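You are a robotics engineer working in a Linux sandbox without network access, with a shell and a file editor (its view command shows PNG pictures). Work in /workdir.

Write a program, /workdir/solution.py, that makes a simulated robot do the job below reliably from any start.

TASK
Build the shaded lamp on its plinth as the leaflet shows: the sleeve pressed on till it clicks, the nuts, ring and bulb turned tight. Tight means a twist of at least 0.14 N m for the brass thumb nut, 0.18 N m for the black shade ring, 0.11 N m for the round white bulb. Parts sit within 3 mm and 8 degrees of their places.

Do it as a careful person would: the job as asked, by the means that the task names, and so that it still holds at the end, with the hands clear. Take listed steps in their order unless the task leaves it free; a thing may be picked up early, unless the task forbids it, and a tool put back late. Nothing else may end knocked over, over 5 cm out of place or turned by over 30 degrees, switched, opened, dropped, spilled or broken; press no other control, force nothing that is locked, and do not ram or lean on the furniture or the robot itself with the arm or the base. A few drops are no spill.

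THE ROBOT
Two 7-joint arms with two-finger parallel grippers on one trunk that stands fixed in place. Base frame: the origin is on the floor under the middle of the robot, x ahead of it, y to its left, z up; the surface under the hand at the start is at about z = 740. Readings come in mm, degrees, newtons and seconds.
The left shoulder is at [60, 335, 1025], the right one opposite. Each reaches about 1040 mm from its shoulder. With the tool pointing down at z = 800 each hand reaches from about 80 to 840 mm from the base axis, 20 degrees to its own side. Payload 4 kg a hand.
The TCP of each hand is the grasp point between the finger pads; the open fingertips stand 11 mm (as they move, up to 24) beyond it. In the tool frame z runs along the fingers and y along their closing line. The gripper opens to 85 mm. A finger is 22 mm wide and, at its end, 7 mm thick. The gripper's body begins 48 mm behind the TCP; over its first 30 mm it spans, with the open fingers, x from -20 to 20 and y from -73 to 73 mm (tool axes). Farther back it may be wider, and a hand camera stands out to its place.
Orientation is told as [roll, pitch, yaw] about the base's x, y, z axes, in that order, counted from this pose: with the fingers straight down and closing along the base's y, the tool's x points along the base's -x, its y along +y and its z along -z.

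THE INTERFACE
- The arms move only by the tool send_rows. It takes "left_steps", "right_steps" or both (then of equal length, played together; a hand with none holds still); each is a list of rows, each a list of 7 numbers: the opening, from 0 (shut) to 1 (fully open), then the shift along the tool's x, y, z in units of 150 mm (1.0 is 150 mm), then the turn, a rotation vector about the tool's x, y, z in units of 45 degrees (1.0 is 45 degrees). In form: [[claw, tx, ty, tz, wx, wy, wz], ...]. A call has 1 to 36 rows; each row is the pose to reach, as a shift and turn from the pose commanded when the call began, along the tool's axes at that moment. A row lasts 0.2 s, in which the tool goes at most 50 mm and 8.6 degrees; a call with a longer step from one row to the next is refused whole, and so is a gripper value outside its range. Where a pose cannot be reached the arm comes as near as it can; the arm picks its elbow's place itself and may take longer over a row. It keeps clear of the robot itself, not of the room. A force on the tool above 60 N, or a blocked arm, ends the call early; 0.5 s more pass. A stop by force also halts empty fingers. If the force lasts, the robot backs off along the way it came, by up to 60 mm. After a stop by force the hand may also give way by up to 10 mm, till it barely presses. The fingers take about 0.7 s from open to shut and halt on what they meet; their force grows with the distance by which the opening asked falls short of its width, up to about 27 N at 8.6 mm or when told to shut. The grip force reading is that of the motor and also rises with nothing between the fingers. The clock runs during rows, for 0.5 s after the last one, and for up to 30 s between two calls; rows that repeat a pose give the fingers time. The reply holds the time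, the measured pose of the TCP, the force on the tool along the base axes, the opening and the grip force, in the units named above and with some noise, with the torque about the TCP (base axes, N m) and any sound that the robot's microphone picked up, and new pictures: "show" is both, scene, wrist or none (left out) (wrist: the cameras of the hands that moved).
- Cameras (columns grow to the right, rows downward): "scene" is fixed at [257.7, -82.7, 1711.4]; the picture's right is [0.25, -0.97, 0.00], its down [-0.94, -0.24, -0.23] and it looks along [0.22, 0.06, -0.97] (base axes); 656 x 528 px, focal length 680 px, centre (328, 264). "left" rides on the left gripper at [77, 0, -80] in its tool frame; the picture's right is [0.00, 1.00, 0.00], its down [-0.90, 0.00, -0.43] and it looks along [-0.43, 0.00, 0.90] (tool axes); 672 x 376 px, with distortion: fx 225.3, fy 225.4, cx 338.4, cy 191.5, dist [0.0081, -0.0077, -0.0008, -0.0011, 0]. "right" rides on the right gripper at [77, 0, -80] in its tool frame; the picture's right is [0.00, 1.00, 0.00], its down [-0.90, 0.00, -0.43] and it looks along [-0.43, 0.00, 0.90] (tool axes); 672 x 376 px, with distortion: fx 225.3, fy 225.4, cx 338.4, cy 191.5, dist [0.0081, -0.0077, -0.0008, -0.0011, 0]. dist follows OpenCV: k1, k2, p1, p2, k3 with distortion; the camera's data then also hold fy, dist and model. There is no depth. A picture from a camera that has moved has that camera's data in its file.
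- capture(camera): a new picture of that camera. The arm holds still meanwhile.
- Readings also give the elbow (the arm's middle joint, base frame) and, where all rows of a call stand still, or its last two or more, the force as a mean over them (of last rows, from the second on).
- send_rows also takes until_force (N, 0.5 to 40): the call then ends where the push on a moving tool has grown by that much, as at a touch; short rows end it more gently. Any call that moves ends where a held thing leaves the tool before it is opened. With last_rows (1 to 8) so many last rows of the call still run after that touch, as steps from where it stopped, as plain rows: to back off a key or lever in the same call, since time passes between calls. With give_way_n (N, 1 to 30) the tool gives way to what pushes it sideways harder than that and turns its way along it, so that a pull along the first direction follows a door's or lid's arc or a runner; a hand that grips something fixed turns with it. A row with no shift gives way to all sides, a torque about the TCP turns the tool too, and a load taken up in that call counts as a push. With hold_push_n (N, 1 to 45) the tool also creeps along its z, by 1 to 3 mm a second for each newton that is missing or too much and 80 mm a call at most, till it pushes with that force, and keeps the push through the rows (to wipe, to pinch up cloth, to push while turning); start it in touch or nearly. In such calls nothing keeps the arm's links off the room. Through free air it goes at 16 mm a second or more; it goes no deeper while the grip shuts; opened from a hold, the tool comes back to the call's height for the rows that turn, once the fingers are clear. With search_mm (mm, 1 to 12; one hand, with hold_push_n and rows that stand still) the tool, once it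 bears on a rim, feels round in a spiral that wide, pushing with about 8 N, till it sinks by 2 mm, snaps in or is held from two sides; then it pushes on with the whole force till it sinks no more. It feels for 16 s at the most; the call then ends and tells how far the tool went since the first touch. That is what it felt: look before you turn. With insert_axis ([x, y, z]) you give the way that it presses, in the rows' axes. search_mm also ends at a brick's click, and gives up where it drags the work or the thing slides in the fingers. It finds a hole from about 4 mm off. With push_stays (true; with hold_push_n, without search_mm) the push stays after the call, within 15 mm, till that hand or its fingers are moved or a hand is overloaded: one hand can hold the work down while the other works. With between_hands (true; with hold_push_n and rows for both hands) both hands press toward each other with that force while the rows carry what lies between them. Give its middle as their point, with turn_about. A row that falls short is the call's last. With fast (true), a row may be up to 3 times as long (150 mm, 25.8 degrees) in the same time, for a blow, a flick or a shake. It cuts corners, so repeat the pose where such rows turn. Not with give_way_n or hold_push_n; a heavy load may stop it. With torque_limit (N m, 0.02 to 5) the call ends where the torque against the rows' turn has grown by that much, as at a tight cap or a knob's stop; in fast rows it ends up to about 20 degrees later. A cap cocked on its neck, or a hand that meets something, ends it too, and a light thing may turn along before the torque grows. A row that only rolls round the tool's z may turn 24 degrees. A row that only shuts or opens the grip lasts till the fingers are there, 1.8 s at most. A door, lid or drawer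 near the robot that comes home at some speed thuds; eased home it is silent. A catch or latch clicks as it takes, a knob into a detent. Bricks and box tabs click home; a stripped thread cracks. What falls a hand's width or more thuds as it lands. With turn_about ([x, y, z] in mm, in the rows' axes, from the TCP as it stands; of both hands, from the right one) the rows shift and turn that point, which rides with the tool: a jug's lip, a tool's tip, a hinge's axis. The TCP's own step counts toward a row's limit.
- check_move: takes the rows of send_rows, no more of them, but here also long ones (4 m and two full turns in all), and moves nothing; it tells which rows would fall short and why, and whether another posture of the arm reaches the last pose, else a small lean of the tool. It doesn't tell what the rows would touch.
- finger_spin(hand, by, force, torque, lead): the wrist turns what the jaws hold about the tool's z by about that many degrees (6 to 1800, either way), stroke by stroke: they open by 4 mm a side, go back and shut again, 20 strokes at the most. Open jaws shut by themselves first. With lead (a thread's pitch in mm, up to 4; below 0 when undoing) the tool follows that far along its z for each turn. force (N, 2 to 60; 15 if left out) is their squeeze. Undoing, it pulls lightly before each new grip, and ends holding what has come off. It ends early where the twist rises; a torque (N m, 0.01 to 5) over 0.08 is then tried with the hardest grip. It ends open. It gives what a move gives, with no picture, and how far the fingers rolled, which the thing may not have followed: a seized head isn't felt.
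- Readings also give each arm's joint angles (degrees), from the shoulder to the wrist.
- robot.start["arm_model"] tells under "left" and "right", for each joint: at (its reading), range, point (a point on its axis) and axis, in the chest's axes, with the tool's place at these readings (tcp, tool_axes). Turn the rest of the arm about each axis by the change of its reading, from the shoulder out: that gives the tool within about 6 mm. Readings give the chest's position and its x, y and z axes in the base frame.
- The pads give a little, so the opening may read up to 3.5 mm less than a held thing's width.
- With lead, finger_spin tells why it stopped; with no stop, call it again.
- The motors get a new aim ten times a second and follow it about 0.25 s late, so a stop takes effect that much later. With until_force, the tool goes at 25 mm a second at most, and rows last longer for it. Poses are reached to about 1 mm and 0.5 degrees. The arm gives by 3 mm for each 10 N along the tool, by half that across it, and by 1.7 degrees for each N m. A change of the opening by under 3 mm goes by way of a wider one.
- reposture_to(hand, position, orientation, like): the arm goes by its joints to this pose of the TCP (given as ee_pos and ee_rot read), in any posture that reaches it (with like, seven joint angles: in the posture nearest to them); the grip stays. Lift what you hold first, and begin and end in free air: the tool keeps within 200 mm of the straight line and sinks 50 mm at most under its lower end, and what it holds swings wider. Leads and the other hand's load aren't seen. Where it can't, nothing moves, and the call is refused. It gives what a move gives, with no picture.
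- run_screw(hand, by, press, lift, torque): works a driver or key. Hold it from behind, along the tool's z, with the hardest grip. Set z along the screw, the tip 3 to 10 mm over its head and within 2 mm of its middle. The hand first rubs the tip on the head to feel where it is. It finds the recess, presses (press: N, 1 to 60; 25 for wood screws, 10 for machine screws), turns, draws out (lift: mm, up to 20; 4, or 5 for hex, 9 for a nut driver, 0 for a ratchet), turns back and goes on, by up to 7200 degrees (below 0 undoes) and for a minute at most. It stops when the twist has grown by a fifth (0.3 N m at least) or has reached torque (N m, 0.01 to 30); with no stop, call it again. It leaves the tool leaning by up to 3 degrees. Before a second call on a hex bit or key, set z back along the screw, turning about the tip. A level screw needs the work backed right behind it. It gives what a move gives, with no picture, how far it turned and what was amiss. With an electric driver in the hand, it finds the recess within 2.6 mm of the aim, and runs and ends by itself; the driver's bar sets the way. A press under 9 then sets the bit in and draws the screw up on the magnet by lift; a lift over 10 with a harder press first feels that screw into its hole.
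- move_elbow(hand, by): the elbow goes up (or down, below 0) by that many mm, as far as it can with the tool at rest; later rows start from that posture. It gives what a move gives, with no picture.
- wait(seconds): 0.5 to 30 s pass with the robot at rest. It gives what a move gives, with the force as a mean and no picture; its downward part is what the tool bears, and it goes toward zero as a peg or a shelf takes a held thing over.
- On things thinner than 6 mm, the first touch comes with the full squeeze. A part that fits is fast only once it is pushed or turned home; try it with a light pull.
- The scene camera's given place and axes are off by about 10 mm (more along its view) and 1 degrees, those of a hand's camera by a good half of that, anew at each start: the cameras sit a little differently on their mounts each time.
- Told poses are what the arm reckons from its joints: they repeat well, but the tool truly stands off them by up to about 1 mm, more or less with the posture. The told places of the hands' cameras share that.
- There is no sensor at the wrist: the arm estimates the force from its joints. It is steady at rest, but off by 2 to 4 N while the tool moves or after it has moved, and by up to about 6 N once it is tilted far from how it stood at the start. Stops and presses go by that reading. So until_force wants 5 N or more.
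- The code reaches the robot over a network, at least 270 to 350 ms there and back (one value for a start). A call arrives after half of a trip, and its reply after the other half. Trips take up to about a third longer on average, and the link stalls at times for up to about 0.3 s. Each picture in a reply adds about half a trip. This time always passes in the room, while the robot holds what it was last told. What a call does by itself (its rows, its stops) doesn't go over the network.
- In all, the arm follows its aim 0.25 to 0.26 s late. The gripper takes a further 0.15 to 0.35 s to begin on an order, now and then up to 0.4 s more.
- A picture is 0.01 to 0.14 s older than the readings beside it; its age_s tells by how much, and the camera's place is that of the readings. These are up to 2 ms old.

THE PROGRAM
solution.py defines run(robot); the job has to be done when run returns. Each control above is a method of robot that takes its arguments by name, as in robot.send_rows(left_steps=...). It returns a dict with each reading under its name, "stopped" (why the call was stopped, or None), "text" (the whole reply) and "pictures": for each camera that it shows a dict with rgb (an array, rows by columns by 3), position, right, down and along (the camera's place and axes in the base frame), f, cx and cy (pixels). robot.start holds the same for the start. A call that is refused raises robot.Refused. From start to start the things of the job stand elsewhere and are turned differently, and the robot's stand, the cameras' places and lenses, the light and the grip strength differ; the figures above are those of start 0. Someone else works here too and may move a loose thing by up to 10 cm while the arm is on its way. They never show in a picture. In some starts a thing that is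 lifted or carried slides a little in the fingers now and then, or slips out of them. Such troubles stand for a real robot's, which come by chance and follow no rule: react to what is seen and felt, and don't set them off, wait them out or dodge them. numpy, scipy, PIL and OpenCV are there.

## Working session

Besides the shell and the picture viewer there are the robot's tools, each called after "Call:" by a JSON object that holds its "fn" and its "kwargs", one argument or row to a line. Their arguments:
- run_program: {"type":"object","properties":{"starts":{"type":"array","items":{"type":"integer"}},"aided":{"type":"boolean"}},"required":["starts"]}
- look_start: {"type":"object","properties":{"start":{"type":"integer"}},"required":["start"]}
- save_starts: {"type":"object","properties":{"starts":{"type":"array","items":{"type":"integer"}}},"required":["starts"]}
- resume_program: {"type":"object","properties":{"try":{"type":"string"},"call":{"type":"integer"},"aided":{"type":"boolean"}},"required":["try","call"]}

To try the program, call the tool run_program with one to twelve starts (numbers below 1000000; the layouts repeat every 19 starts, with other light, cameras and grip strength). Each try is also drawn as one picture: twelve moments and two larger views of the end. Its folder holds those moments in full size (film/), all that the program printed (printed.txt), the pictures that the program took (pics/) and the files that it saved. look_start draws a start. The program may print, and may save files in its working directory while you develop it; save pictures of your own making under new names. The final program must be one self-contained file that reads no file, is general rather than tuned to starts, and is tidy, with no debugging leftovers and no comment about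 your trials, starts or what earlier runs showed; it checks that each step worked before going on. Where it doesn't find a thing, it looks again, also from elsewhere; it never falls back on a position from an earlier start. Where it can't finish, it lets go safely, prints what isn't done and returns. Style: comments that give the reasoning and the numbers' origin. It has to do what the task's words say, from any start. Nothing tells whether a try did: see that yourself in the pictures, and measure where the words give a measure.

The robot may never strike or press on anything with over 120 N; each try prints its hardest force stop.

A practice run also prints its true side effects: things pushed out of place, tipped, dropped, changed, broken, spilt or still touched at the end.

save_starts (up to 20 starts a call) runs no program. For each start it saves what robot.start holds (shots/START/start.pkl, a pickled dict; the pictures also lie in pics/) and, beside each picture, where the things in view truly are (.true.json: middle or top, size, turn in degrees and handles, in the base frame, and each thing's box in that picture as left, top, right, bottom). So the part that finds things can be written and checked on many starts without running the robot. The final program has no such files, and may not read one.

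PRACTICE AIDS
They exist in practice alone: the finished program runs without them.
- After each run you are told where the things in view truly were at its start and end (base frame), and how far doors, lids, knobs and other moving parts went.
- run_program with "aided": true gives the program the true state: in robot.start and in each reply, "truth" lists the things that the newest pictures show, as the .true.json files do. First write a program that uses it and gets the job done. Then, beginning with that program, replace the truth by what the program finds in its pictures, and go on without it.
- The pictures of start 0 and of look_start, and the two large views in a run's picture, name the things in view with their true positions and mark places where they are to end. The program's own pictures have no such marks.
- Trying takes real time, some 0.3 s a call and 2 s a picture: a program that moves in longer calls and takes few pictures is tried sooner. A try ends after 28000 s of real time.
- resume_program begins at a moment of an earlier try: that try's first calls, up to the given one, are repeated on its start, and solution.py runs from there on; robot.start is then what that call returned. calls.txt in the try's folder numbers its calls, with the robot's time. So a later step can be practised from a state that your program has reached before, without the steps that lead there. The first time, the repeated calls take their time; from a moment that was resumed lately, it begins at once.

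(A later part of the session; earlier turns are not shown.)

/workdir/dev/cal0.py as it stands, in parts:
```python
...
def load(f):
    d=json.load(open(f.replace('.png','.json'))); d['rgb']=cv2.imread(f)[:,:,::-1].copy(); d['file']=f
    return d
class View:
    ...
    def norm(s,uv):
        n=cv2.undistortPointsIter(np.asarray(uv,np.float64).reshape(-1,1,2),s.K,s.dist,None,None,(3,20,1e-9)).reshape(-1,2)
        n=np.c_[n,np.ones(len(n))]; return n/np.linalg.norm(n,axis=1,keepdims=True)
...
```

Call:
{"fn": "run_program", "kwargs": {
  "starts": [278,279,280,281,282,283,284,285,286,287,288,289]
}}

```text
start 278: the program ran to its end; ended at 1194 s after 646 calls; force stops 0; side effects: none; picture: runs/056_start278/film.png
truly, at the start (base frame, mm): porcelain lamp holder middle [432.0, 262.0, 759.0], turned -95.0 degrees; contact insert middle [279.0, 79.0, 761.0], turned -58.0 degrees; enamel lamp shade middle [425.0, -108.0, 763.0], turned -15.0 degrees; brass thumb nut middle [292.0, 307.0, 758.0], turned -117.0 degrees; brass thumb nut middle [230.0, -13.0, 746.0], turned -172.0 degrees; black holder sleeve middle [233.0, 260.0, 766.0], turned -90.0 degrees; black shade ring middle [310.0, -55.0, 758.0], turned -90.0 degrees; round white bulb middle [235.0, -155.0, 779.0], turned 89.0 degrees; flat mains blade middle [395.0, -321.0, 766.0], turned -90.0 degrees; orange pin keeper middle [385.0, -263.0, 758.0], turned -90.0 degrees; flat mains blade middle [395.0, -359.0, 766.0], turned -90.0 degrees; night light leaflet middle [604.0, -455.0, 873.0], turned -90.0 degrees; green circuit board middle [315.0, -325.0, 766.0], turned -90.0 degrees; lamp plinth middle [425.0, 60.0, 769.0], turned -90.0 degrees; shaded lamp leaflet middle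 [646.0, 39.0, 873.0], turned -95.0 degrees; night light back shell middle [391.0, -455.0, 783.0], turned -90.0 degrees
truly, at the end (base frame, mm): porcelain lamp holder middle [425.0, 61.0, 781.0], turned -92.0 degrees; enamel lamp shade middle [424.0, 61.0, 816.0], turned 12.0 degrees; black holder sleeve middle [425.0, 61.0, 808.0], turned -133.0 degrees; black shade ring middle [425.0, 61.0, 813.0], turned -126.0 degrees; round white bulb middle [425.0, 61.0, 838.0], turned -64.0 degrees; night light back shell middle [391.0, -455.0, 783.0], turned -90.0 degrees; flat mains blade middle [395.0, -359.0, 766.0], turned -90.0 degrees; flat mains blade middle [395.0, -321.0, 766.0], turned -90.0 degrees; night light work board middle [350.0, -455.0, 759.0], turned -90.0 degrees; panda eye middle [328.0, -535.0, 761.0], turned -90.0 degrees; black panda ear middle [274.0, -505.0, 763.0], turned -90.0 degrees; night light leaflet middle [604.0, -455.0, 873.0], turned -90.0 degrees; green circuit board middle [315.0, -325.0, 766.0], turned -90.0 degrees; black panda ear middle [274.0, -565.0, 763.0], turned -90.0 degrees; orange pin keeper middle [385.0, -263.0, 758.0], turned -90.0 degrees
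The holder is on.
The thumb nut is on.
The thumb nut is on.
The insert is on.
The sleeve is on.
The shade is on.
The shade ring is on.
The bulb is on.
The lamp is built.

start 279: the program ran to its end; ended at 1065 s after 525 calls; force stops 0; side effects: none; picture: runs/056_start279/film.png
truly, at the start (base frame, mm): porcelain lamp holder middle [586.0, 281.0, 759.0], turned 92.0 degrees; contact insert middle [382.0, 125.0, 761.0], turned -13.0 degrees; enamel lamp shade middle [544.0, -146.0, 763.0], turned 14.0 degrees; brass thumb nut middle [463.0, -37.0, 758.0], turned -7.0 degrees; brass thumb nut middle [341.0, 243.0, 750.0], turned -140.0 degrees; black holder sleeve middle [413.0, 199.0, 772.0], turned 176.0 degrees; black shade ring middle [349.0, -97.0, 758.0], turned 60.0 degrees; round white bulb middle [384.0, 25.0, 791.0], turned -130.0 degrees; lamp plinth middle [525.0, 60.0, 769.0], turned -90.0 degrees; orange pin keeper middle [485.0, -263.0, 758.0], turned -90.0 degrees; shaded lamp work board middle [475.0, 60.0, 757.0], turned -90.0 degrees; flat mains blade middle [495.0, -321.0, 766.0], turned -90.0 degrees; green circuit board middle [415.0, -325.0, 766.0], turned -90.0 degrees; flat mains blade middle [495.0, -359.0, 766.0], turned -90.0 degrees; shaded lamp leaflet middle [743.0, 47.0, 873.0], turned -87.0 degrees; night light back shell middle [491.0, -455.0, 783.0], turned -90.0 degrees
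truly, at the end (base frame, mm): porcelain lamp holder middle [526.0, 60.0, 781.0], turned 89.0 degrees; enamel lamp shade middle [525.0, 60.0, 816.0], turned 56.0 degrees; black holder sleeve middle [526.0, 60.0, 808.0], turned 160.0 degrees; black shade ring middle [526.0, 60.0, 813.0], turned 123.0 degrees; round white bulb middle [526.0, 60.0, 838.0], turned 78.0 degrees; black panda ear middle [374.0, -505.0, 763.0], turned -90.0 degrees; night light back shell middle [491.0, -455.0, 783.0], turned -90.0 degrees; panda eye middle [428.0, -535.0, 761.0], turned -90.0 degrees; night light work board middle [450.0, -455.0, 759.0], turned -90.0 degrees; flat mains blade middle [495.0, -359.0, 766.0], turned -90.0 degrees; black panda ear middle [374.0, -565.0, 763.0], turned -90.0 degrees; green circuit board middle [415.0, -325.0, 766.0], turned -90.0 degrees; flat mains blade middle [495.0, -321.0, 766.0], turned -90.0 degrees; orange pin keeper middle [485.0, -263.0, 758.0], turned -90.0 degrees; night light leaflet middle [704.0, -455.0, 873.0], turned -90.0 degrees
The holder is on.
The thumb nut is on.
The thumb nut is on.
The insert is on.
The sleeve is on.
The shade is on.
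The shade ring is on.
The bulb is on.
The lamp is built.

start 280: the program ran to its end; ended at 1077 s after 550 calls; force stops 0; side effects: none; picture: runs/056_start280/film.png
truly, at the start (base frame, mm): porcelain lamp holder middle [626.0, 161.0, 759.0], turned 97.0 degrees; contact insert middle [552.0, 89.0, 761.0], turned -116.0 degrees; enamel lamp shade middle [575.0, -235.0, 763.0], turned -90.0 degrees; brass thumb nut middle [420.0, 163.0, 758.0], turned 52.0 degrees; brass thumb nut middle [534.0, 167.0, 758.0], turned 167.0 degrees; black holder sleeve middle [468.0, 104.0, 772.0], turned 77.0 degrees; black shade ring middle [441.0, -40.0, 758.0], turned 75.0 degrees; round white bulb middle [459.0, -133.0, 791.0], turned -97.0 degrees; lamp plinth middle [575.0, -40.0, 769.0], turned -90.0 degrees; shaded lamp work board middle [525.0, -40.0, 757.0], turned -90.0 degrees; orange pin keeper middle [535.0, -363.0, 758.0], turned -90.0 degrees; flat mains blade middle [545.0, -421.0, 766.0], turned -90.0 degrees; green circuit board middle [465.0, -425.0, 766.0], turned -90.0 degrees; shaded lamp leaflet middle [791.0, -38.0, 873.0], turned -86.0 degrees; flat mains blade middle [545.0, -459.0, 766.0], turned -90.0 degrees; night light back shell middle [541.0, -555.0, 783.0], turned -90.0 degrees
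truly, at the end (base frame, mm): porcelain lamp holder middle [576.0, -40.0, 781.0], turned 88.0 degrees; enamel lamp shade middle [576.0, -40.0, 816.0], turned -94.0 degrees; black holder sleeve middle [576.0, -40.0, 808.0], turned 89.0 degrees; black shade ring middle [576.0, -40.0, 813.0], turned 79.0 degrees; round white bulb middle [576.0, -40.0, 838.0], turned 96.0 degrees; green circuit board middle [465.0, -425.0, 766.0], turned -90.0 degrees; flat mains blade middle [545.0, -459.0, 766.0], turned -90.0 degrees; flat mains blade middle [545.0, -421.0, 766.0], turned -90.0 degrees; black panda ear middle [424.0, -605.0, 763.0], turned -90.0 degrees; night light back shell middle [541.0, -555.0, 783.0], turned -90.0 degrees; orange pin keeper middle [535.0, -363.0, 758.0], turned -90.0 degrees; night light work board middle [500.0, -555.0, 759.0], turned -90.0 degrees; panda eye middle [478.0, -635.0, 761.0], turned -90.0 degrees; black panda ear middle [424.0, -665.0, 763.0], turned -90.0 degrees
The holder is on.
The thumb nut is on.
The thumb nut is not on yet: stopped in row 7 (left hand): the held thing left the tool; the commanded pose is now the measured one.
The thumb nut is on.
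The insert is on.
The sleeve is on.
The shade is on.
The shade ring is on.
The bulb is on.
The lamp is built.

start 281: the program ran to its end; ended at 1007 s after 527 calls; force stops 0; side effects: none; picture: runs/056_start281/film.png
truly, at the start (base frame, mm): porcelain lamp holder middle [403.0, 134.0, 759.0], turned -42.0 degrees; contact insert middle [341.0, 225.0, 761.0], turned 71.0 degrees; enamel lamp shade middle [425.0, -235.0, 763.0], turned -90.0 degrees; brass thumb nut middle [276.0, 72.0, 758.0], turned 83.0 degrees; brass thumb nut middle [237.0, 19.0, 746.0], turned 130.0 degrees; black holder sleeve middle [285.0, -56.0, 772.0], turned 84.0 degrees; black shade ring middle [262.0, -163.0, 758.0], turned -64.0 degrees; round white bulb middle [275.0, -295.0, 791.0], turned -177.0 degrees; shaded lamp leaflet middle [637.0, -91.0, 873.0], turned -93.0 degrees; lamp plinth middle [425.0, -40.0, 769.0], turned -90.0 degrees; flat mains blade middle [395.0, -421.0, 766.0], turned -90.0 degrees; night light leaflet middle [604.0, -555.0, 873.0], turned -90.0 degrees; flat mains blade middle [395.0, -459.0, 766.0], turned -90.0 degrees; orange pin keeper middle [385.0, -363.0, 758.0], turned -90.0 degrees; shaded lamp work board middle [375.0, -40.0, 757.0], turned -90.0 degrees; night light back shell middle [391.0, -555.0, 783.0], turned -90.0 degrees
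truly, at the end (base frame, mm): porcelain lamp holder middle [425.0, -39.0, 781.0], turned 89.0 degrees; enamel lamp shade middle [425.0, -38.0, 816.0], turned -62.0 degrees; black holder sleeve middle [425.0, -39.0, 808.0], turned 53.0 degrees; black shade ring middle [425.0, -39.0, 813.0], turned -38.0 degrees; round white bulb middle [425.0, -39.0, 838.0], turned 17.0 degrees; flat mains blade middle [395.0, -421.0, 766.0], turned -90.0 degrees; flat mains blade middle [395.0, -459.0, 766.0], turned -90.0 degrees; green circuit board middle [315.0, -425.0, 766.0], turned -90.0 degrees; night light back shell middle [391.0, -555.0, 783.0], turned -90.0 degrees; orange pin keeper middle [385.0, -363.0, 758.0], turned -90.0 degrees; night light work board middle [350.0, -555.0, 759.0], turned -90.0 degrees; night light leaflet middle [604.0, -555.0, 873.0], turned -90.0 degrees; black panda ear middle [274.0, -605.0, 763.0], turned -90.0 degrees; panda eye middle [328.0, -635.0, 761.0], turned -90.0 degrees; black panda ear middle [274.0, -665.0, 763.0], turned -90.0 degrees
The holder is on.
The thumb nut is on.
The thumb nut is on.
The insert is on.
The sleeve is on.
The shade is on.
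The shade ring is on.
The bulb is on.
The lamp is built.

start 282: the program ran to its end; ended at 1017 s after 521 calls; force stops 0; side effects: none; picture: runs/056_start282/film.png
truly, at the start (base frame, mm): porcelain lamp holder middle [507.0, 197.0, 759.0], turned 103.0 degrees; contact insert middle [389.0, 251.0, 761.0], turned 153.0 degrees; enamel lamp shade middle [525.0, -185.0, 763.0], turned -90.0 degrees; brass thumb nut middle [341.0, 117.0, 748.0], turned 42.0 degrees; brass thumb nut middle [615.0, 274.0, 746.0], turned 77.0 degrees; black holder sleeve middle [372.0, 1.0, 772.0], turned -144.0 degrees; black shade ring middle [379.0, -124.0, 758.0], turned 52.0 degrees; round white bulb middle [407.0, -205.0, 791.0], turned -90.0 degrees; orange pin keeper middle [485.0, -313.0, 758.0], turned -90.0 degrees; flat mains blade middle [495.0, -371.0, 766.0], turned -90.0 degrees; flat mains blade middle [495.0, -409.0, 766.0], turned -90.0 degrees; green circuit board middle [415.0, -375.0, 766.0], turned -90.0 degrees; lamp plinth middle [525.0, 10.0, 769.0], turned -90.0 degrees; shaded lamp work board middle [475.0, 10.0, 757.0], turned -90.0 degrees; shaded lamp leaflet middle [722.0, 6.0, 873.0], turned -92.0 degrees; door lever middle [922.0, 461.0, 1021.0], turned to -0.0 degrees (shut 0.0, open 40.0)
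truly, at the end (base frame, mm): porcelain lamp holder middle [526.0, 10.0, 781.0], turned 89.0 degrees; contact insert middle [526.0, 10.0, 789.0], turned 167.0 degrees; enamel lamp shade middle [525.0, 11.0, 816.0], turned -76.0 degrees; brass thumb nut middle [526.0, 56.0, 786.0], turned -88.0 degrees; brass thumb nut middle [524.0, -36.0, 786.0], turned -31.0 degrees; black holder sleeve middle [526.0, 10.0, 808.0], turned -116.0 degrees; black shade ring middle [526.0, 10.0, 813.0], turned 31.0 degrees; round white bulb middle [526.0, 10.0, 838.0], turned 89.0 degrees; green circuit board middle [415.0, -375.0, 766.0], turned -90.0 degrees; night light back shell middle [491.0, -505.0, 783.0], turned -90.0 degrees; flat mains blade middle [495.0, -409.0, 766.0], turned -90.0 degrees; black panda ear middle [374.0, -555.0, 763.0], turned -90.0 degrees; flat mains blade middle [495.0, -371.0, 766.0], turned -90.0 degrees; night light work board middle [450.0, -505.0, 759.0], turned -90.0 degrees; panda eye middle [428.0, -585.0, 761.0], turned -90.0 degrees; black panda ear middle [374.0, -615.0, 763.0], turned -90.0 degrees
truly, parts that move: door lever turns from 0 (shut) to 40 (open) degrees: -0 at the start, -0 to -0 on the way, -0 at the end
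The holder is on.
The thumb nut is on.
The thumb nut is on.
The insert is on.
The sleeve is on.
The shade is on.
The shade ring is on.
The bulb is on.
The lamp is built.

start 283: the program ran to its end; ended at 1099 s after 550 calls; force stops 0; side effects: none; picture: runs/056_start283/film.png
truly, at the start (base frame, mm): porcelain lamp holder middle [474.0, 138.0, 759.0], turned 86.0 degrees; contact insert middle [409.0, 218.0, 761.0], turned 149.0 degrees; enamel lamp shade middle [436.0, -217.0, 763.0], turned -81.0 degrees; brass thumb nut middle [241.0, 22.0, 750.0], turned 83.0 degrees; brass thumb nut middle [241.0, 200.0, 748.0], turned 37.0 degrees; black holder sleeve middle [231.0, 120.0, 765.0], turned 86.0 degrees; black shade ring middle [243.0, -140.0, 755.0], turned 68.0 degrees; round white bulb middle [235.0, -254.0, 779.0], turned -125.0 degrees; shaded lamp leaflet middle [644.0, -20.0, 873.0], turned -93.0 degrees; lamp plinth middle [425.0, -40.0, 769.0], turned -90.0 degrees; shaded lamp work board middle [375.0, -40.0, 757.0], turned -90.0 degrees; orange pin keeper middle [385.0, -363.0, 758.0], turned -90.0 degrees; flat mains blade middle [395.0, -421.0, 766.0], turned -90.0 degrees; flat mains blade middle [395.0, -459.0, 766.0], turned -90.0 degrees; green circuit board middle [315.0, -425.0, 766.0], turned -90.0 degrees; night light leaflet middle [604.0, -555.0, 873.0], turned -90.0 degrees
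truly, at the end (base frame, mm): porcelain lamp holder middle [425.0, -39.0, 781.0], turned 89.0 degrees; enamel lamp shade middle [425.0, -40.0, 816.0], turned -37.0 degrees; black holder sleeve middle [425.0, -39.0, 808.0], turned 31.0 degrees; black shade ring middle [425.0, -39.0, 813.0], turned 119.0 degrees; round white bulb middle [425.0, -39.0, 838.0], turned 84.0 degrees; flat mains blade middle [395.0, -459.0, 766.0], turned -90.0 degrees; flat mains blade middle [395.0, -421.0, 766.0], turned -90.0 degrees; night light back shell middle [391.0, -555.0, 783.0], turned -90.0 degrees; green circuit board middle [315.0, -425.0, 766.0], turned -90.0 degrees; orange pin keeper middle [385.0, -363.0, 758.0], turned -90.0 degrees; night light work board middle [350.0, -555.0, 759.0], turned -90.0 degrees; night light leaflet middle [604.0, -555.0, 873.0], turned -90.0 degrees; black panda ear middle [274.0, -605.0, 763.0], turned -90.0 degrees; panda eye middle [328.0, -635.0, 761.0], turned -90.0 degrees; black panda ear middle [274.0, -665.0, 763.0], turned -90.0 degrees
truly, parts that move: door lever turns from 0 (shut) to 40 (open) degrees: -0 at the start, -0 to -0 on the way, -0 at the end
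The holder is on.
The thumb nut is on.
The thumb nut is on.
The insert is on.
The sleeve is on.
The shade is on.
The shade ring is on.
The bulb is on.
The lamp is built.

start 284: the program ran to its end; ended at 988 s after 520 calls; force stops 0; side effects: none; picture: runs/056_start284/film.png
truly, at the start (base frame, mm): porcelain lamp holder middle [500.0, 95.0, 759.0], turned -90.0 degrees; contact insert middle [281.0, -147.0, 749.0], turned -61.0 degrees; enamel lamp shade middle [500.0, -281.0, 763.0], turned 83.0 degrees; brass thumb nut middle [307.0, 159.0, 758.0], turned -178.0 degrees; brass thumb nut middle [397.0, 23.0, 758.0], turned 162.0 degrees; black holder sleeve middle [313.0, -218.0, 772.0], turned 28.0 degrees; black shade ring middle [372.0, -98.0, 758.0], turned 135.0 degrees; round white bulb middle [314.0, -301.0, 791.0], turned 125.0 degrees; orange pin keeper middle [435.0, -413.0, 758.0], turned -90.0 degrees; lamp plinth middle [475.0, -90.0, 769.0], turned -90.0 degrees; flat mains blade middle [445.0, -471.0, 766.0], turned -90.0 degrees; shaded lamp work board middle [425.0, -90.0, 757.0], turned -90.0 degrees; flat mains blade middle [445.0, -509.0, 766.0], turned -90.0 degrees; green circuit board middle [365.0, -475.0, 766.0], turned -90.0 degrees; shaded lamp leaflet middle [705.0, -64.0, 873.0], turned -88.0 degrees; night light back shell middle [441.0, -605.0, 783.0], turned -90.0 degrees
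truly, at the end (base frame, mm): porcelain lamp holder middle [475.0, -90.0, 781.0], turned -91.0 degrees; contact insert middle [475.0, -91.0, 789.0], turned -17.0 degrees; enamel lamp shade middle [475.0, -91.0, 816.0], turned 112.0 degrees; brass thumb nut middle [474.0, -136.0, 786.0], turned 166.0 degrees; brass thumb nut middle [476.0, -44.0, 786.0], turned 123.0 degrees; black holder sleeve middle [475.0, -90.0, 808.0], turned 42.0 degrees; black shade ring middle [475.0, -90.0, 813.0], turned 112.0 degrees; round white bulb middle [475.0, -90.0, 838.0], turned -56.0 degrees; flat mains blade middle [445.0, -471.0, 766.0], turned -90.0 degrees; green circuit board middle [365.0, -475.0, 766.0], turned -90.0 degrees; flat mains blade middle [445.0, -509.0, 766.0], turned -90.0 degrees; orange pin keeper middle [435.0, -413.0, 758.0], turned -90.0 degrees; night light back shell middle [441.0, -605.0, 783.0], turned -90.0 degrees; night light work board middle [400.0, -605.0, 759.0], turned -90.0 degrees; black panda ear middle [324.0, -655.0, 763.0], turned -90.0 degrees; panda eye middle [378.0, -685.0, 761.0], turned -90.0 degrees
The holder is not on yet: the fingers met something on the way to the holder.
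The holder is on.
The thumb nut is on.
The thumb nut is on.
The insert is on.
The sleeve is on.
The shade is on.
The shade ring is on.
The bulb is on.
The lamp is built.

start 285: the program ran to its end; ended at 1068 s after 568 calls; force stops 0; side effects: none; picture: runs/056_start285/film.png
truly, at the start (base frame, mm): porcelain lamp holder middle [600.0, 183.0, 759.0], turned -74.0 degrees; contact insert middle [500.0, 200.0, 761.0], turned -132.0 degrees; enamel lamp shade middle [581.0, -222.0, 763.0], turned -104.0 degrees; brass thumb nut middle [374.0, 177.0, 746.0], turned 19.0 degrees; brass thumb nut middle [477.0, -153.0, 758.0], turned -45.0 degrees; black holder sleeve middle [431.0, 95.0, 772.0], turned -157.0 degrees; black shade ring middle [440.0, -29.0, 758.0], turned 110.0 degrees; round white bulb middle [462.0, -290.0, 791.0], turned -141.0 degrees; orange pin keeper middle [535.0, -363.0, 758.0], turned -90.0 degrees; green circuit board middle [465.0, -425.0, 766.0], turned -90.0 degrees; flat mains blade middle [545.0, -421.0, 766.0], turned -90.0 degrees; flat mains blade middle [545.0, -459.0, 766.0], turned -90.0 degrees; night light back shell middle [541.0, -555.0, 783.0], turned -90.0 degrees; night light work board middle [500.0, -555.0, 759.0], turned -90.0 degrees; lamp plinth middle [575.0, -40.0, 769.0], turned -90.0 degrees; shaded lamp work board middle [525.0, -40.0, 757.0], turned -90.0 degrees
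truly, at the end (base frame, mm): porcelain lamp holder middle [576.0, -40.0, 781.0], turned -91.0 degrees; contact insert middle [576.0, -40.0, 789.0], turned -133.0 degrees; enamel lamp shade middle [576.0, -40.0, 816.0], turned -92.0 degrees; brass thumb nut middle [574.0, -86.0, 786.0], turned 38.0 degrees; brass thumb nut middle [576.0, 6.0, 786.0], turned -69.0 degrees; black holder sleeve middle [576.0, -40.0, 808.0], turned -143.0 degrees; black shade ring middle [576.0, -40.0, 813.0], turned 87.0 degrees; round white bulb middle [576.0, -40.0, 838.0], turned 38.0 degrees; green circuit board middle [465.0, -425.0, 766.0], turned -90.0 degrees; flat mains blade middle [545.0, -459.0, 766.0], turned -90.0 degrees; flat mains blade middle [545.0, -421.0, 766.0], turned -90.0 degrees; black panda ear middle [424.0, -605.0, 763.0], turned -90.0 degrees; night light back shell middle [541.0, -555.0, 783.0], turned -90.0 degrees; orange pin keeper middle [535.0, -363.0, 758.0], turned -90.0 degrees; night light work board middle [500.0, -555.0, 759.0], turned -90.0 degrees; panda eye middle [478.0, -635.0, 761.0], turned -90.0 degrees
The holder is on.
The thumb nut is on.
The thumb nut is not on yet: the fingers closed to 0.0 mm on the thumb nut.
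The thumb nut is on.
The insert is on.
The sleeve is on.
The shade is on.
The shade ring is on.
The bulb is on.
The lamp is built.

start 286: the program ran to its end; ended at 1120 s after 587 calls; force stops 0; side effects: none; picture: runs/056_start286/film.png
truly, at the start (base frame, mm): porcelain lamp holder middle [450.0, 145.0, 759.0], turned -90.0 degrees; contact insert middle [450.0, -142.0, 761.0], turned 151.0 degrees; enamel lamp shade middle [425.0, -235.0, 763.0], turned -90.0 degrees; brass thumb nut middle [256.0, 24.0, 758.0], turned 5.0 degrees; brass thumb nut middle [224.0, 88.0, 746.0], turned -16.0 degrees; black holder sleeve middle [329.0, 15.0, 772.0], turned 80.0 degrees; black shade ring middle [304.0, -120.0, 758.0], turned 71.0 degrees; round white bulb middle [255.0, -271.0, 791.0], turned 162.0 degrees; orange pin keeper middle [385.0, -363.0, 758.0], turned -90.0 degrees; flat mains blade middle [395.0, -421.0, 766.0], turned -90.0 degrees; shaded lamp leaflet middle [653.0, -53.0, 873.0], turned -91.0 degrees; flat mains blade middle [395.0, -459.0, 766.0], turned -90.0 degrees; lamp plinth middle [425.0, -40.0, 769.0], turned -90.0 degrees; green circuit board middle [315.0, -425.0, 766.0], turned -90.0 degrees; shaded lamp work board middle [375.0, -40.0, 757.0], turned -90.0 degrees; night light leaflet middle [604.0, -555.0, 873.0], turned -90.0 degrees
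truly, at the end (base frame, mm): enamel lamp shade middle [426.0, -39.0, 816.0], turned -67.0 degrees; black holder sleeve middle [426.0, -39.0, 808.0], turned 46.0 degrees; black shade ring middle [426.0, -39.0, 813.0], turned 17.0 degrees; round white bulb middle [426.0, -39.0, 838.0], turned -4.0 degrees; flat mains blade middle [395.0, -459.0, 766.0], turned -90.0 degrees; flat mains blade middle [395.0, -421.0, 766.0], turned -90.0 degrees; night light back shell middle [391.0, -555.0, 783.0], turned -90.0 degrees; green circuit board middle [315.0, -425.0, 766.0], turned -90.0 degrees; orange pin keeper middle [385.0, -363.0, 758.0], turned -90.0 degrees; night light work board middle [350.0, -555.0, 759.0], turned -90.0 degrees; night light leaflet middle [604.0, -555.0, 873.0], turned -90.0 degrees; black panda ear middle [274.0, -605.0, 763.0], turned -90.0 degrees; panda eye middle [328.0, -635.0, 761.0], turned -90.0 degrees; black panda ear middle [274.0, -665.0, 763.0], turned -90.0 degrees
The holder is on.
The thumb nut is on.
The thumb nut is on.
The insert is on.
The sleeve is on.
The shade is on.
The shade ring is not on yet: the sleeve's catch let go.
The shade ring is on.
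The bulb is on.
The lamp is built.

start 287: the program ran to its end; ended at 1015 s after 522 calls; force stops 0; side effects: none; picture: runs/056_start287/film.png
truly, at the start (base frame, mm): porcelain lamp holder middle [250.0, -93.0, 758.0], turned -111.0 degrees; contact insert middle [334.0, 138.0, 761.0], turned -99.0 degrees; enamel lamp shade middle [425.0, -285.0, 763.0], turned -90.0 degrees; brass thumb nut middle [332.0, -43.0, 758.0], turned 118.0 degrees; brass thumb nut middle [439.0, 87.0, 758.0], turned -35.0 degrees; black holder sleeve middle [300.0, 55.0, 772.0], turned -100.0 degrees; black shade ring middle [285.0, -208.0, 758.0], turned 57.0 degrees; round white bulb middle [307.0, -305.0, 791.0], turned -90.0 degrees; shaded lamp leaflet middle [658.0, -61.0, 873.0], turned -90.0 degrees; flat mains blade middle [395.0, -471.0, 766.0], turned -90.0 degrees; orange pin keeper middle [385.0, -413.0, 758.0], turned -90.0 degrees; flat mains blade middle [395.0, -509.0, 766.0], turned -90.0 degrees; night light leaflet middle [604.0, -605.0, 873.0], turned -90.0 degrees; green circuit board middle [315.0, -475.0, 766.0], turned -90.0 degrees; night light back shell middle [391.0, -605.0, 783.0], turned -90.0 degrees; lamp plinth middle [425.0, -90.0, 769.0], turned -90.0 degrees
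truly, at the end (base frame, mm): porcelain lamp holder middle [425.0, -91.0, 781.0], turned -91.0 degrees; enamel lamp shade middle [425.0, -90.0, 816.0], turned -62.0 degrees; black holder sleeve middle [425.0, -91.0, 808.0], turned -87.0 degrees; black shade ring middle [425.0, -91.0, 813.0], turned 65.0 degrees; round white bulb middle [425.0, -91.0, 838.0], turned 105.0 degrees; flat mains blade middle [395.0, -471.0, 766.0], turned -90.0 degrees; flat mains blade middle [395.0, -509.0, 766.0], turned -90.0 degrees; orange pin keeper middle [385.0, -413.0, 758.0], turned -90.0 degrees; green circuit board middle [315.0, -475.0, 766.0], turned -90.0 degrees; night light back shell middle [391.0, -605.0, 783.0], turned -90.0 degrees; night light work board middle [350.0, -605.0, 759.0], turned -90.0 degrees; night light leaflet middle [604.0, -605.0, 873.0], turned -90.0 degrees; black panda ear middle [274.0, -655.0, 763.0], turned -90.0 degrees; panda eye middle [328.0, -685.0, 761.0], turned -90.0 degrees; black panda ear middle [274.0, -715.0, 763.0], turned -90.0 degrees
The holder is on.
The thumb nut is on.
The thumb nut is on.
The insert is on.
The sleeve is on.
The shade is on.
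The shade ring is on.
The bulb is on.
The lamp is built.

start 288: the program ran to its end; ended at 1120 s after 595 calls; force stops 0; side effects: none; picture: runs/056_start288/film.png
truly, at the start (base frame, mm): porcelain lamp holder middle [581.0, 285.0, 759.0], turned 101.0 degrees; contact insert middle [401.0, 164.0, 761.0], turned 92.0 degrees; enamel lamp shade middle [525.0, -135.0, 763.0], turned -90.0 degrees; brass thumb nut middle [527.0, 159.0, 758.0], turned 38.0 degrees; brass thumb nut middle [410.0, 283.0, 758.0], turned -142.0 degrees; black holder sleeve middle [332.0, 197.0, 766.0], turned 155.0 degrees; black shade ring middle [378.0, 19.0, 758.0], turned -21.0 degrees; round white bulb middle [382.0, 103.0, 791.0], turned -1.0 degrees; lamp plinth middle [525.0, 60.0, 769.0], turned -90.0 degrees; shaded lamp leaflet middle [748.0, 29.0, 873.0], turned -91.0 degrees; orange pin keeper middle [485.0, -263.0, 758.0], turned -90.0 degrees; shaded lamp work board middle [475.0, 60.0, 757.0], turned -90.0 degrees; flat mains blade middle [495.0, -321.0, 766.0], turned -90.0 degrees; flat mains blade middle [495.0, -359.0, 766.0], turned -90.0 degrees; green circuit board middle [415.0, -325.0, 766.0], turned -90.0 degrees; night light back shell middle [491.0, -455.0, 783.0], turned -90.0 degrees
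truly, at the end (base frame, mm): porcelain lamp holder middle [525.0, 60.0, 781.0], turned 89.0 degrees; contact insert middle [525.0, 60.0, 789.0], turned 106.0 degrees; enamel lamp shade middle [524.0, 61.0, 816.0], turned -47.0 degrees; brass thumb nut middle [526.0, 106.0, 786.0], turned 1.0 degrees; brass thumb nut middle [524.0, 14.0, 786.0], turned 168.0 degrees; black holder sleeve middle [525.0, 60.0, 808.0], turned 99.0 degrees; black shade ring middle [525.0, 60.0, 813.0], turned -47.0 degrees; round white bulb middle [525.0, 60.0, 838.0], turned 164.0 degrees; black panda ear middle [374.0, -505.0, 763.0], turned -90.0 degrees; night light back shell middle [491.0, -455.0, 783.0], turned -90.0 degrees; panda eye middle [428.0, -535.0, 761.0], turned -90.0 degrees; night light work board middle [450.0, -455.0, 759.0], turned -90.0 degrees; flat mains blade middle [495.0, -359.0, 766.0], turned -90.0 degrees; black panda ear middle [374.0, -565.0, 763.0], turned -90.0 degrees; green circuit board middle [415.0, -325.0, 766.0], turned -90.0 degrees; flat mains blade middle [495.0, -321.0, 766.0], turned -90.0 degrees
The holder is on.
The thumb nut is on.
The thumb nut is on.
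The insert is on.
The sleeve is on.
The shade is on.
The shade ring is not on yet: the fingers closed to 0.0 mm on the shade ring.
The shade ring is on.
The bulb is on.
The lamp is built.

start 289: the program ran to its end; ended at 1076 s after 545 calls; force stops 0; side effects: none; picture: runs/056_start289/film.png
truly, at the start (base frame, mm): porcelain lamp holder middle [438.0, 322.0, 759.0], turned -180.0 degrees; contact insert middle [329.0, 37.0, 761.0], turned -88.0 degrees; enamel lamp shade middle [411.0, -116.0, 763.0], turned -170.0 degrees; brass thumb nut middle [297.0, 231.0, 758.0], turned -101.0 degrees; brass thumb nut middle [217.0, 197.0, 750.0], turned 140.0 degrees; black holder sleeve middle [310.0, 299.0, 772.0], turned 20.0 degrees; black shade ring middle [263.0, 46.0, 758.0], turned -84.0 degrees; round white bulb middle [237.0, -47.0, 779.0], turned -15.0 degrees; lamp plinth middle [425.0, 60.0, 769.0], turned -90.0 degrees; shaded lamp work board middle [375.0, 60.0, 757.0], turned -90.0 degrees; shaded lamp leaflet middle [641.0, 59.0, 873.0], turned -85.0 degrees; orange pin keeper middle [385.0, -263.0, 758.0], turned -90.0 degrees; flat mains blade middle [395.0, -321.0, 766.0], turned -90.0 degrees; green circuit board middle [315.0, -325.0, 766.0], turned -90.0 degrees; flat mains blade middle [395.0, -359.0, 766.0], turned -90.0 degrees
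truly, at the end (base frame, mm): porcelain lamp holder middle [426.0, 61.0, 781.0], turned 89.0 degrees; contact insert middle [426.0, 62.0, 789.0], turned -74.0 degrees; enamel lamp shade middle [425.0, 62.0, 816.0], turned -127.0 degrees; brass thumb nut middle [426.0, 106.0, 786.0], turned -59.0 degrees; black holder sleeve middle [426.0, 61.0, 808.0], turned 4.0 degrees; black shade ring middle [426.0, 61.0, 813.0], turned -123.0 degrees; round white bulb middle [426.0, 61.0, 838.0], turned 134.0 degrees; night light back shell middle [391.0, -455.0, 783.0], turned -90.0 degrees; flat mains blade middle [395.0, -359.0, 766.0], turned -90.0 degrees; flat mains blade middle [395.0, -321.0, 766.0], turned -90.0 degrees; night light work board middle [350.0, -455.0, 759.0], turned -90.0 degrees; panda eye middle [328.0, -535.0, 761.0], turned -90.0 degrees; black panda ear middle [274.0, -505.0, 763.0], turned -90.0 degrees; night light leaflet middle [604.0, -455.0, 873.0], turned -90.0 degrees; green circuit board middle [315.0, -325.0, 766.0], turned -90.0 degrees; black panda ear middle [274.0, -565.0, 763.0], turned -90.0 degrees
The holder is on.
The thumb nut is on.
The thumb nut is on.
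The insert is on.
The sleeve is on.
The shade is on.
The shade ring is on.
The bulb is on.
The lamp is built.
```

```bash
cd /workdir; cmp solution.py w/final_056.py && echo same; ls runs/056_start280 runs/056_start280/film; grep -l -i -E "crack|thud" runs/056_*/calls.txt runs/056_*/printed.txt; head -3 runs/056_start280/calls.txt | cut -c1-250
```

```text
same
runs/056_start280:
calls.txt
film
film.png
pics
printed.txt
solution.py

runs/056_start280/film:
00_0s.png
01_42s.png
02_97s.png
03_141s.png
04_201s.png
05_259s.png
06_362s.png
07_450s.png
08_633s.png
09_869s.png
10_968s.png
11_1077s.png
1 1.7 s reposture_to
2 2.1 s capture
3 4.4 s reposture_to
```

View /workdir/runs/056_start280/film.png

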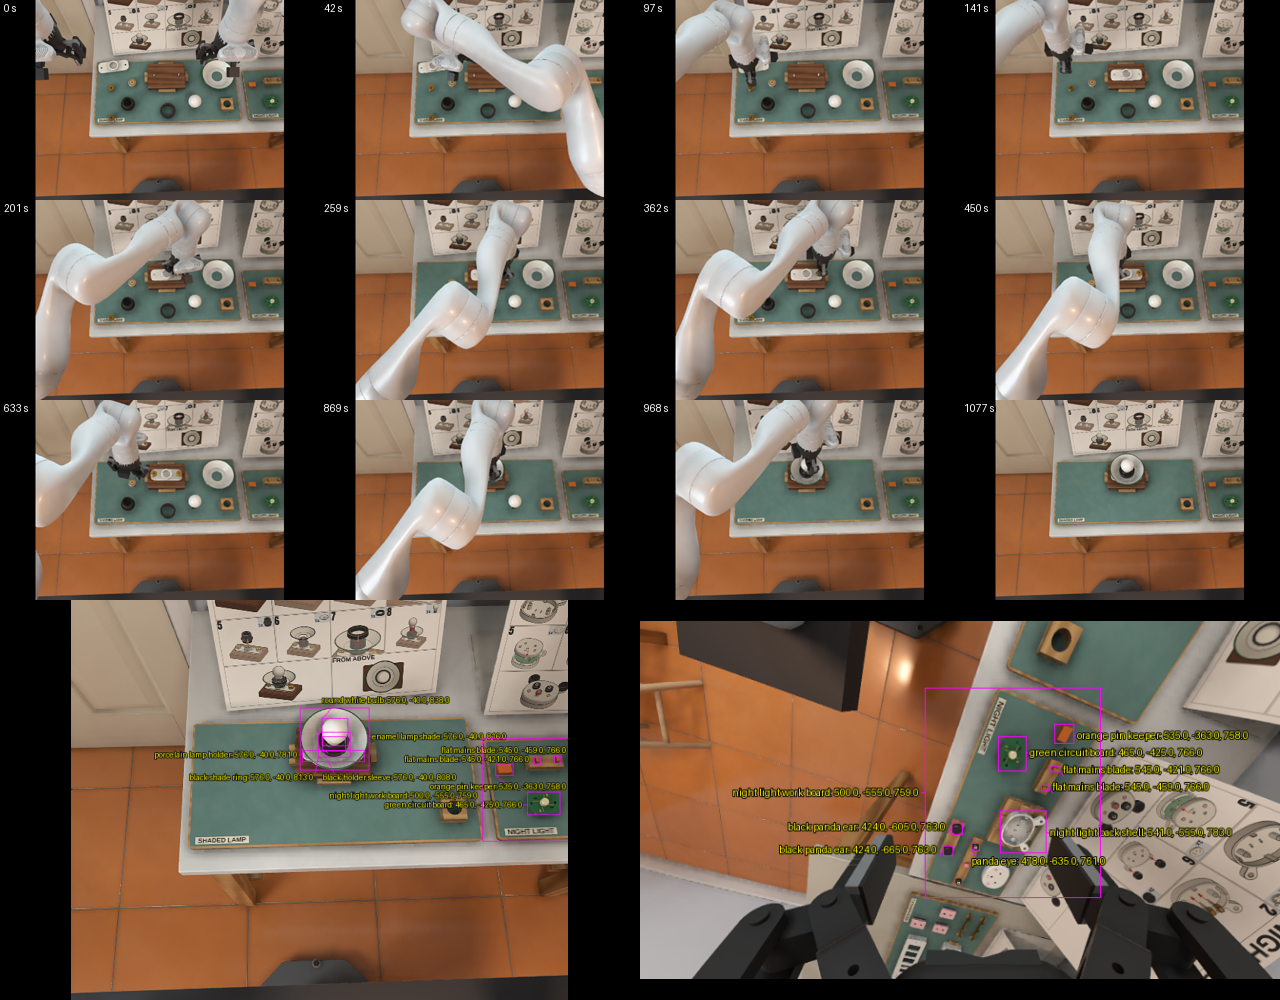

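```bash
cd /workdir && ls runs/056_start280/pics | tail -4; cat runs/056_start280/pics/$(ls runs/056_start280/pics | grep json | tail -1) | head -c 700; echo; cat > w/nutcheck.py <<'E'
import glob, json, numpy as np, cv2
C={278:(425,61),279:(526,60),280:(576,-40),281:(425,-39),282:(526,10),283:(425,-39),284:(475,-90),285:(576,-40),286:(426,-39),287:(425,-91),288:(525,60),289:(426,61)}
tiles=[]
for s,(x,y) in C.items():
    best=None
    for j in sorted(glob.glob(f'runs/056_start{s}/pics/*.json')):
        if 'scene' in j or 'true' in j: continue
        d=json.load(open(j)); p=np.array(d['position'])
        if np.linalg.norm(p-[x,y,786])>260: continue
        uv=[]
        for dy in(-46,46):
            v=np.array([x,y+dy,789])-p; z=v@d['along']
            uv.append((d['cx']+d['f']*(v@d['right'])/z, d['cy']+d['f']*(v@d['down'])/z, z))
        if not all(z>0 and 20<u<650 and 20<v<356 for u,v,z in uv): continue
        im=cv2.imread(j[:-5]+'.png')
        if im is None: continue
        g=[]
        for u,v,z in uv:
            b,gr,r=im[int(v)-6:int(v)+7,int(u)-6:int(u)+7].reshape(-1,3).astype(float).mean(0); g.append((gr-b)/(r+10) if r>50 else 0)
        if min(g)>0.25: best=(j,im,uv)
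    j,im,uv=best
    cu,cv_=int((uv[0][0]+uv[1][0])/2),int((uv[0][1]+uv[1][1])/2)
    im=cv2.copyMakeBorder(im,130,130,130,130,0); t=cv2.resize(im[cv_:cv_+260,cu:cu+260],(330,330))
    cv2.putText(t,f"{s} {j.split('/')[-1][:-5]}/{len(glob.glob(f'runs/056_start{s}/pics/*.png'))}",(4,16),0,0.5,(0,255,255),1); tiles.append(t)
cv2.imwrite('w/nutcheck.png',np.vstack([np.hstack(tiles[i:i+4]) for i in(0,4,8)]))
E
python w/nutcheck.py
```

```text
598_left.json
598_left.png
600_left.json
600_left.png
{"position": [650.3, -21.7, 1013.4], "right": [0.257, -0.9664, 0.0028], "down": [-0.8729, -0.2308, 0.4299], "along": [-0.4147, -0.1129, -0.9029], "f": 225.3, "cx": 338.4, "cy": 191.5, "fy": 225.4, "dist": [0.0081, -0.0077, -0.0008, -0.0011, 0], "model": "radial", "age_s": 0.12}
```

View /workdir/w/nutcheck.png

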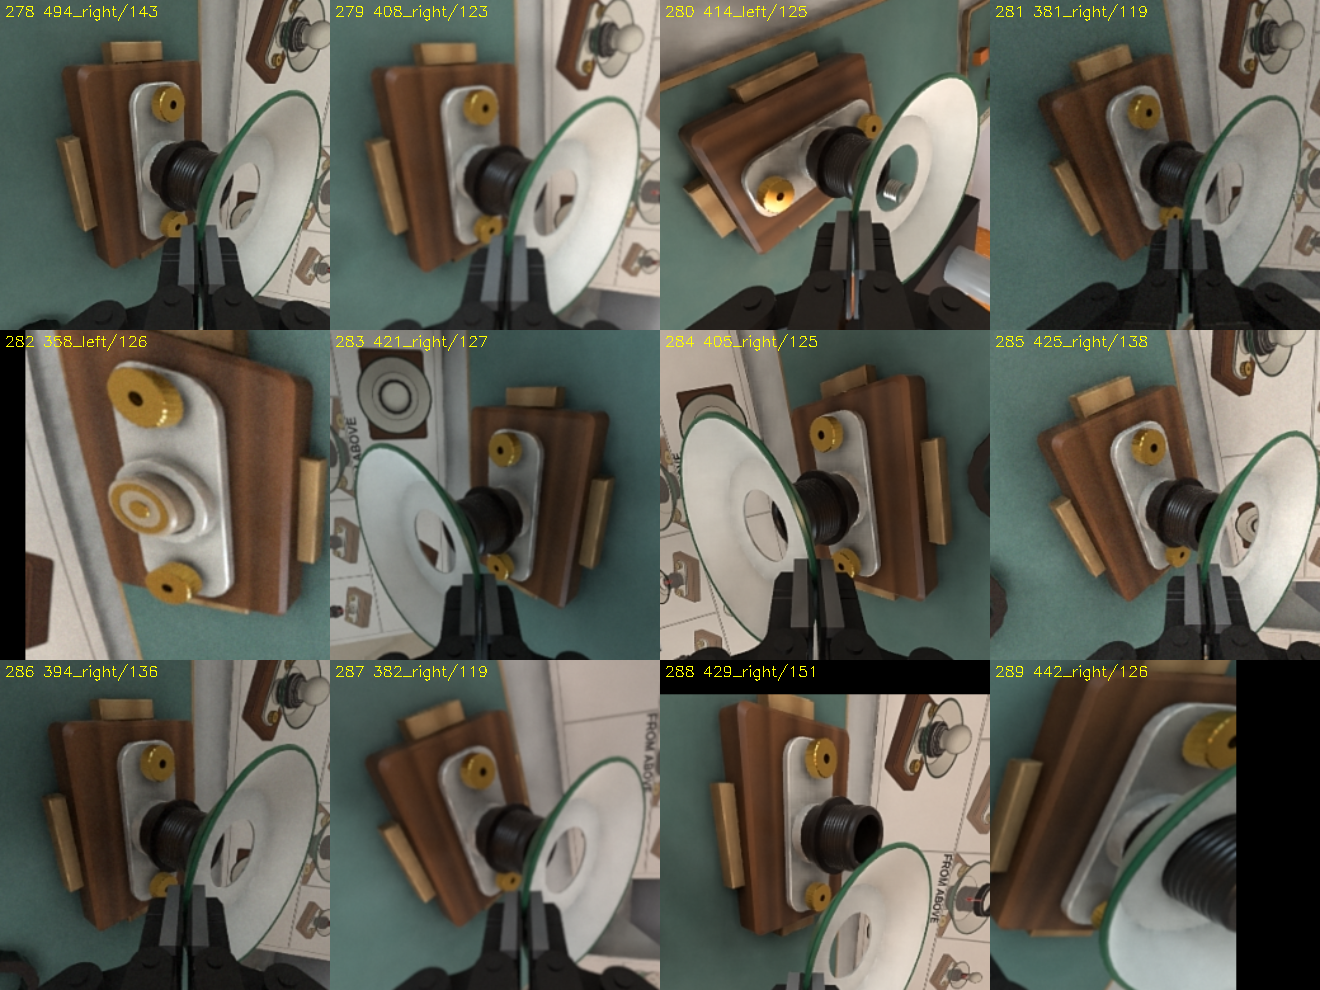

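```bash
cd /workdir && for s in 284 285 288; do ls runs/056_start$s/film | tr '\n' ' '; echo; done; python - <<'E'
import cv2,glob,numpy as np
rows=[]
for s,idx in ((284,(0,1,2,3)),(285,(0,5,6,7)),(288,(0,7,8,9))):
    f=sorted(glob.glob(f'runs/056_start{s}/film/*.png')); t=[]
    for i in idx:
        im=cv2.imread(f[i]); h,w=im.shape[:2]
        im=cv2.resize(im[int(h*.15):int(h*.85),int(w*.05):int(w*.95)],(480,300)); cv2.putText(im,f"{s} {f[i].split('/')[-1]}",(4,16),0,.5,(0,255,255),1); t.append(im)
    rows.append(np.hstack(t))
cv2.imwrite('w/miss.png',np.vstack(rows))
E
```

```text
00_0s.png 01_36s.png 02_85s.png 03_128s.png 04_182s.png 05_230s.png 06_328s.png 07_408s.png 08_574s.png 09_795s.png 10_881s.png 11_988s.png 
00_0s.png 01_33s.png 02_87s.png 03_124s.png 04_174s.png 05_260s.png 06_327s.png 07_455s.png 08_633s.png 09_827s.png 10_918s.png 11_1068s.png 
00_0s.png 01_33s.png 02_102s.png 03_131s.png 04_186s.png 05_264s.png 06_369s.png 07_507s.png 08_699s.png 09_820s.png 10_958s.png 11_1120s.png 
```

View /workdir/w/miss.png

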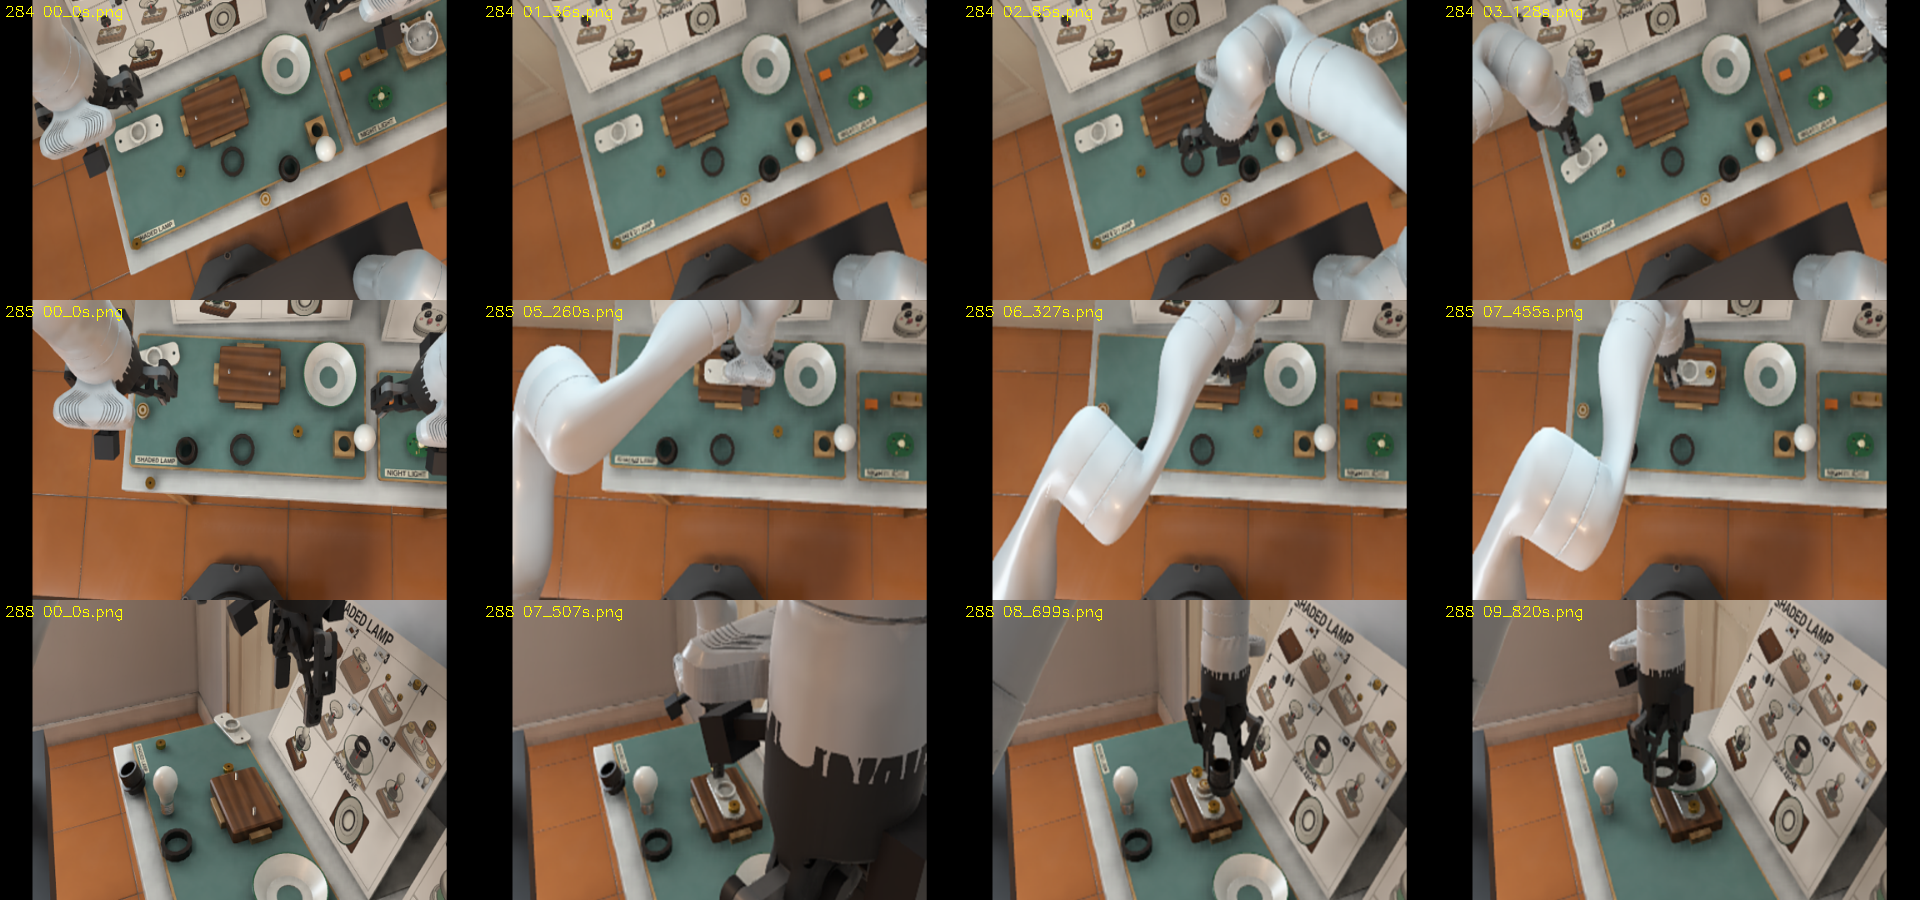

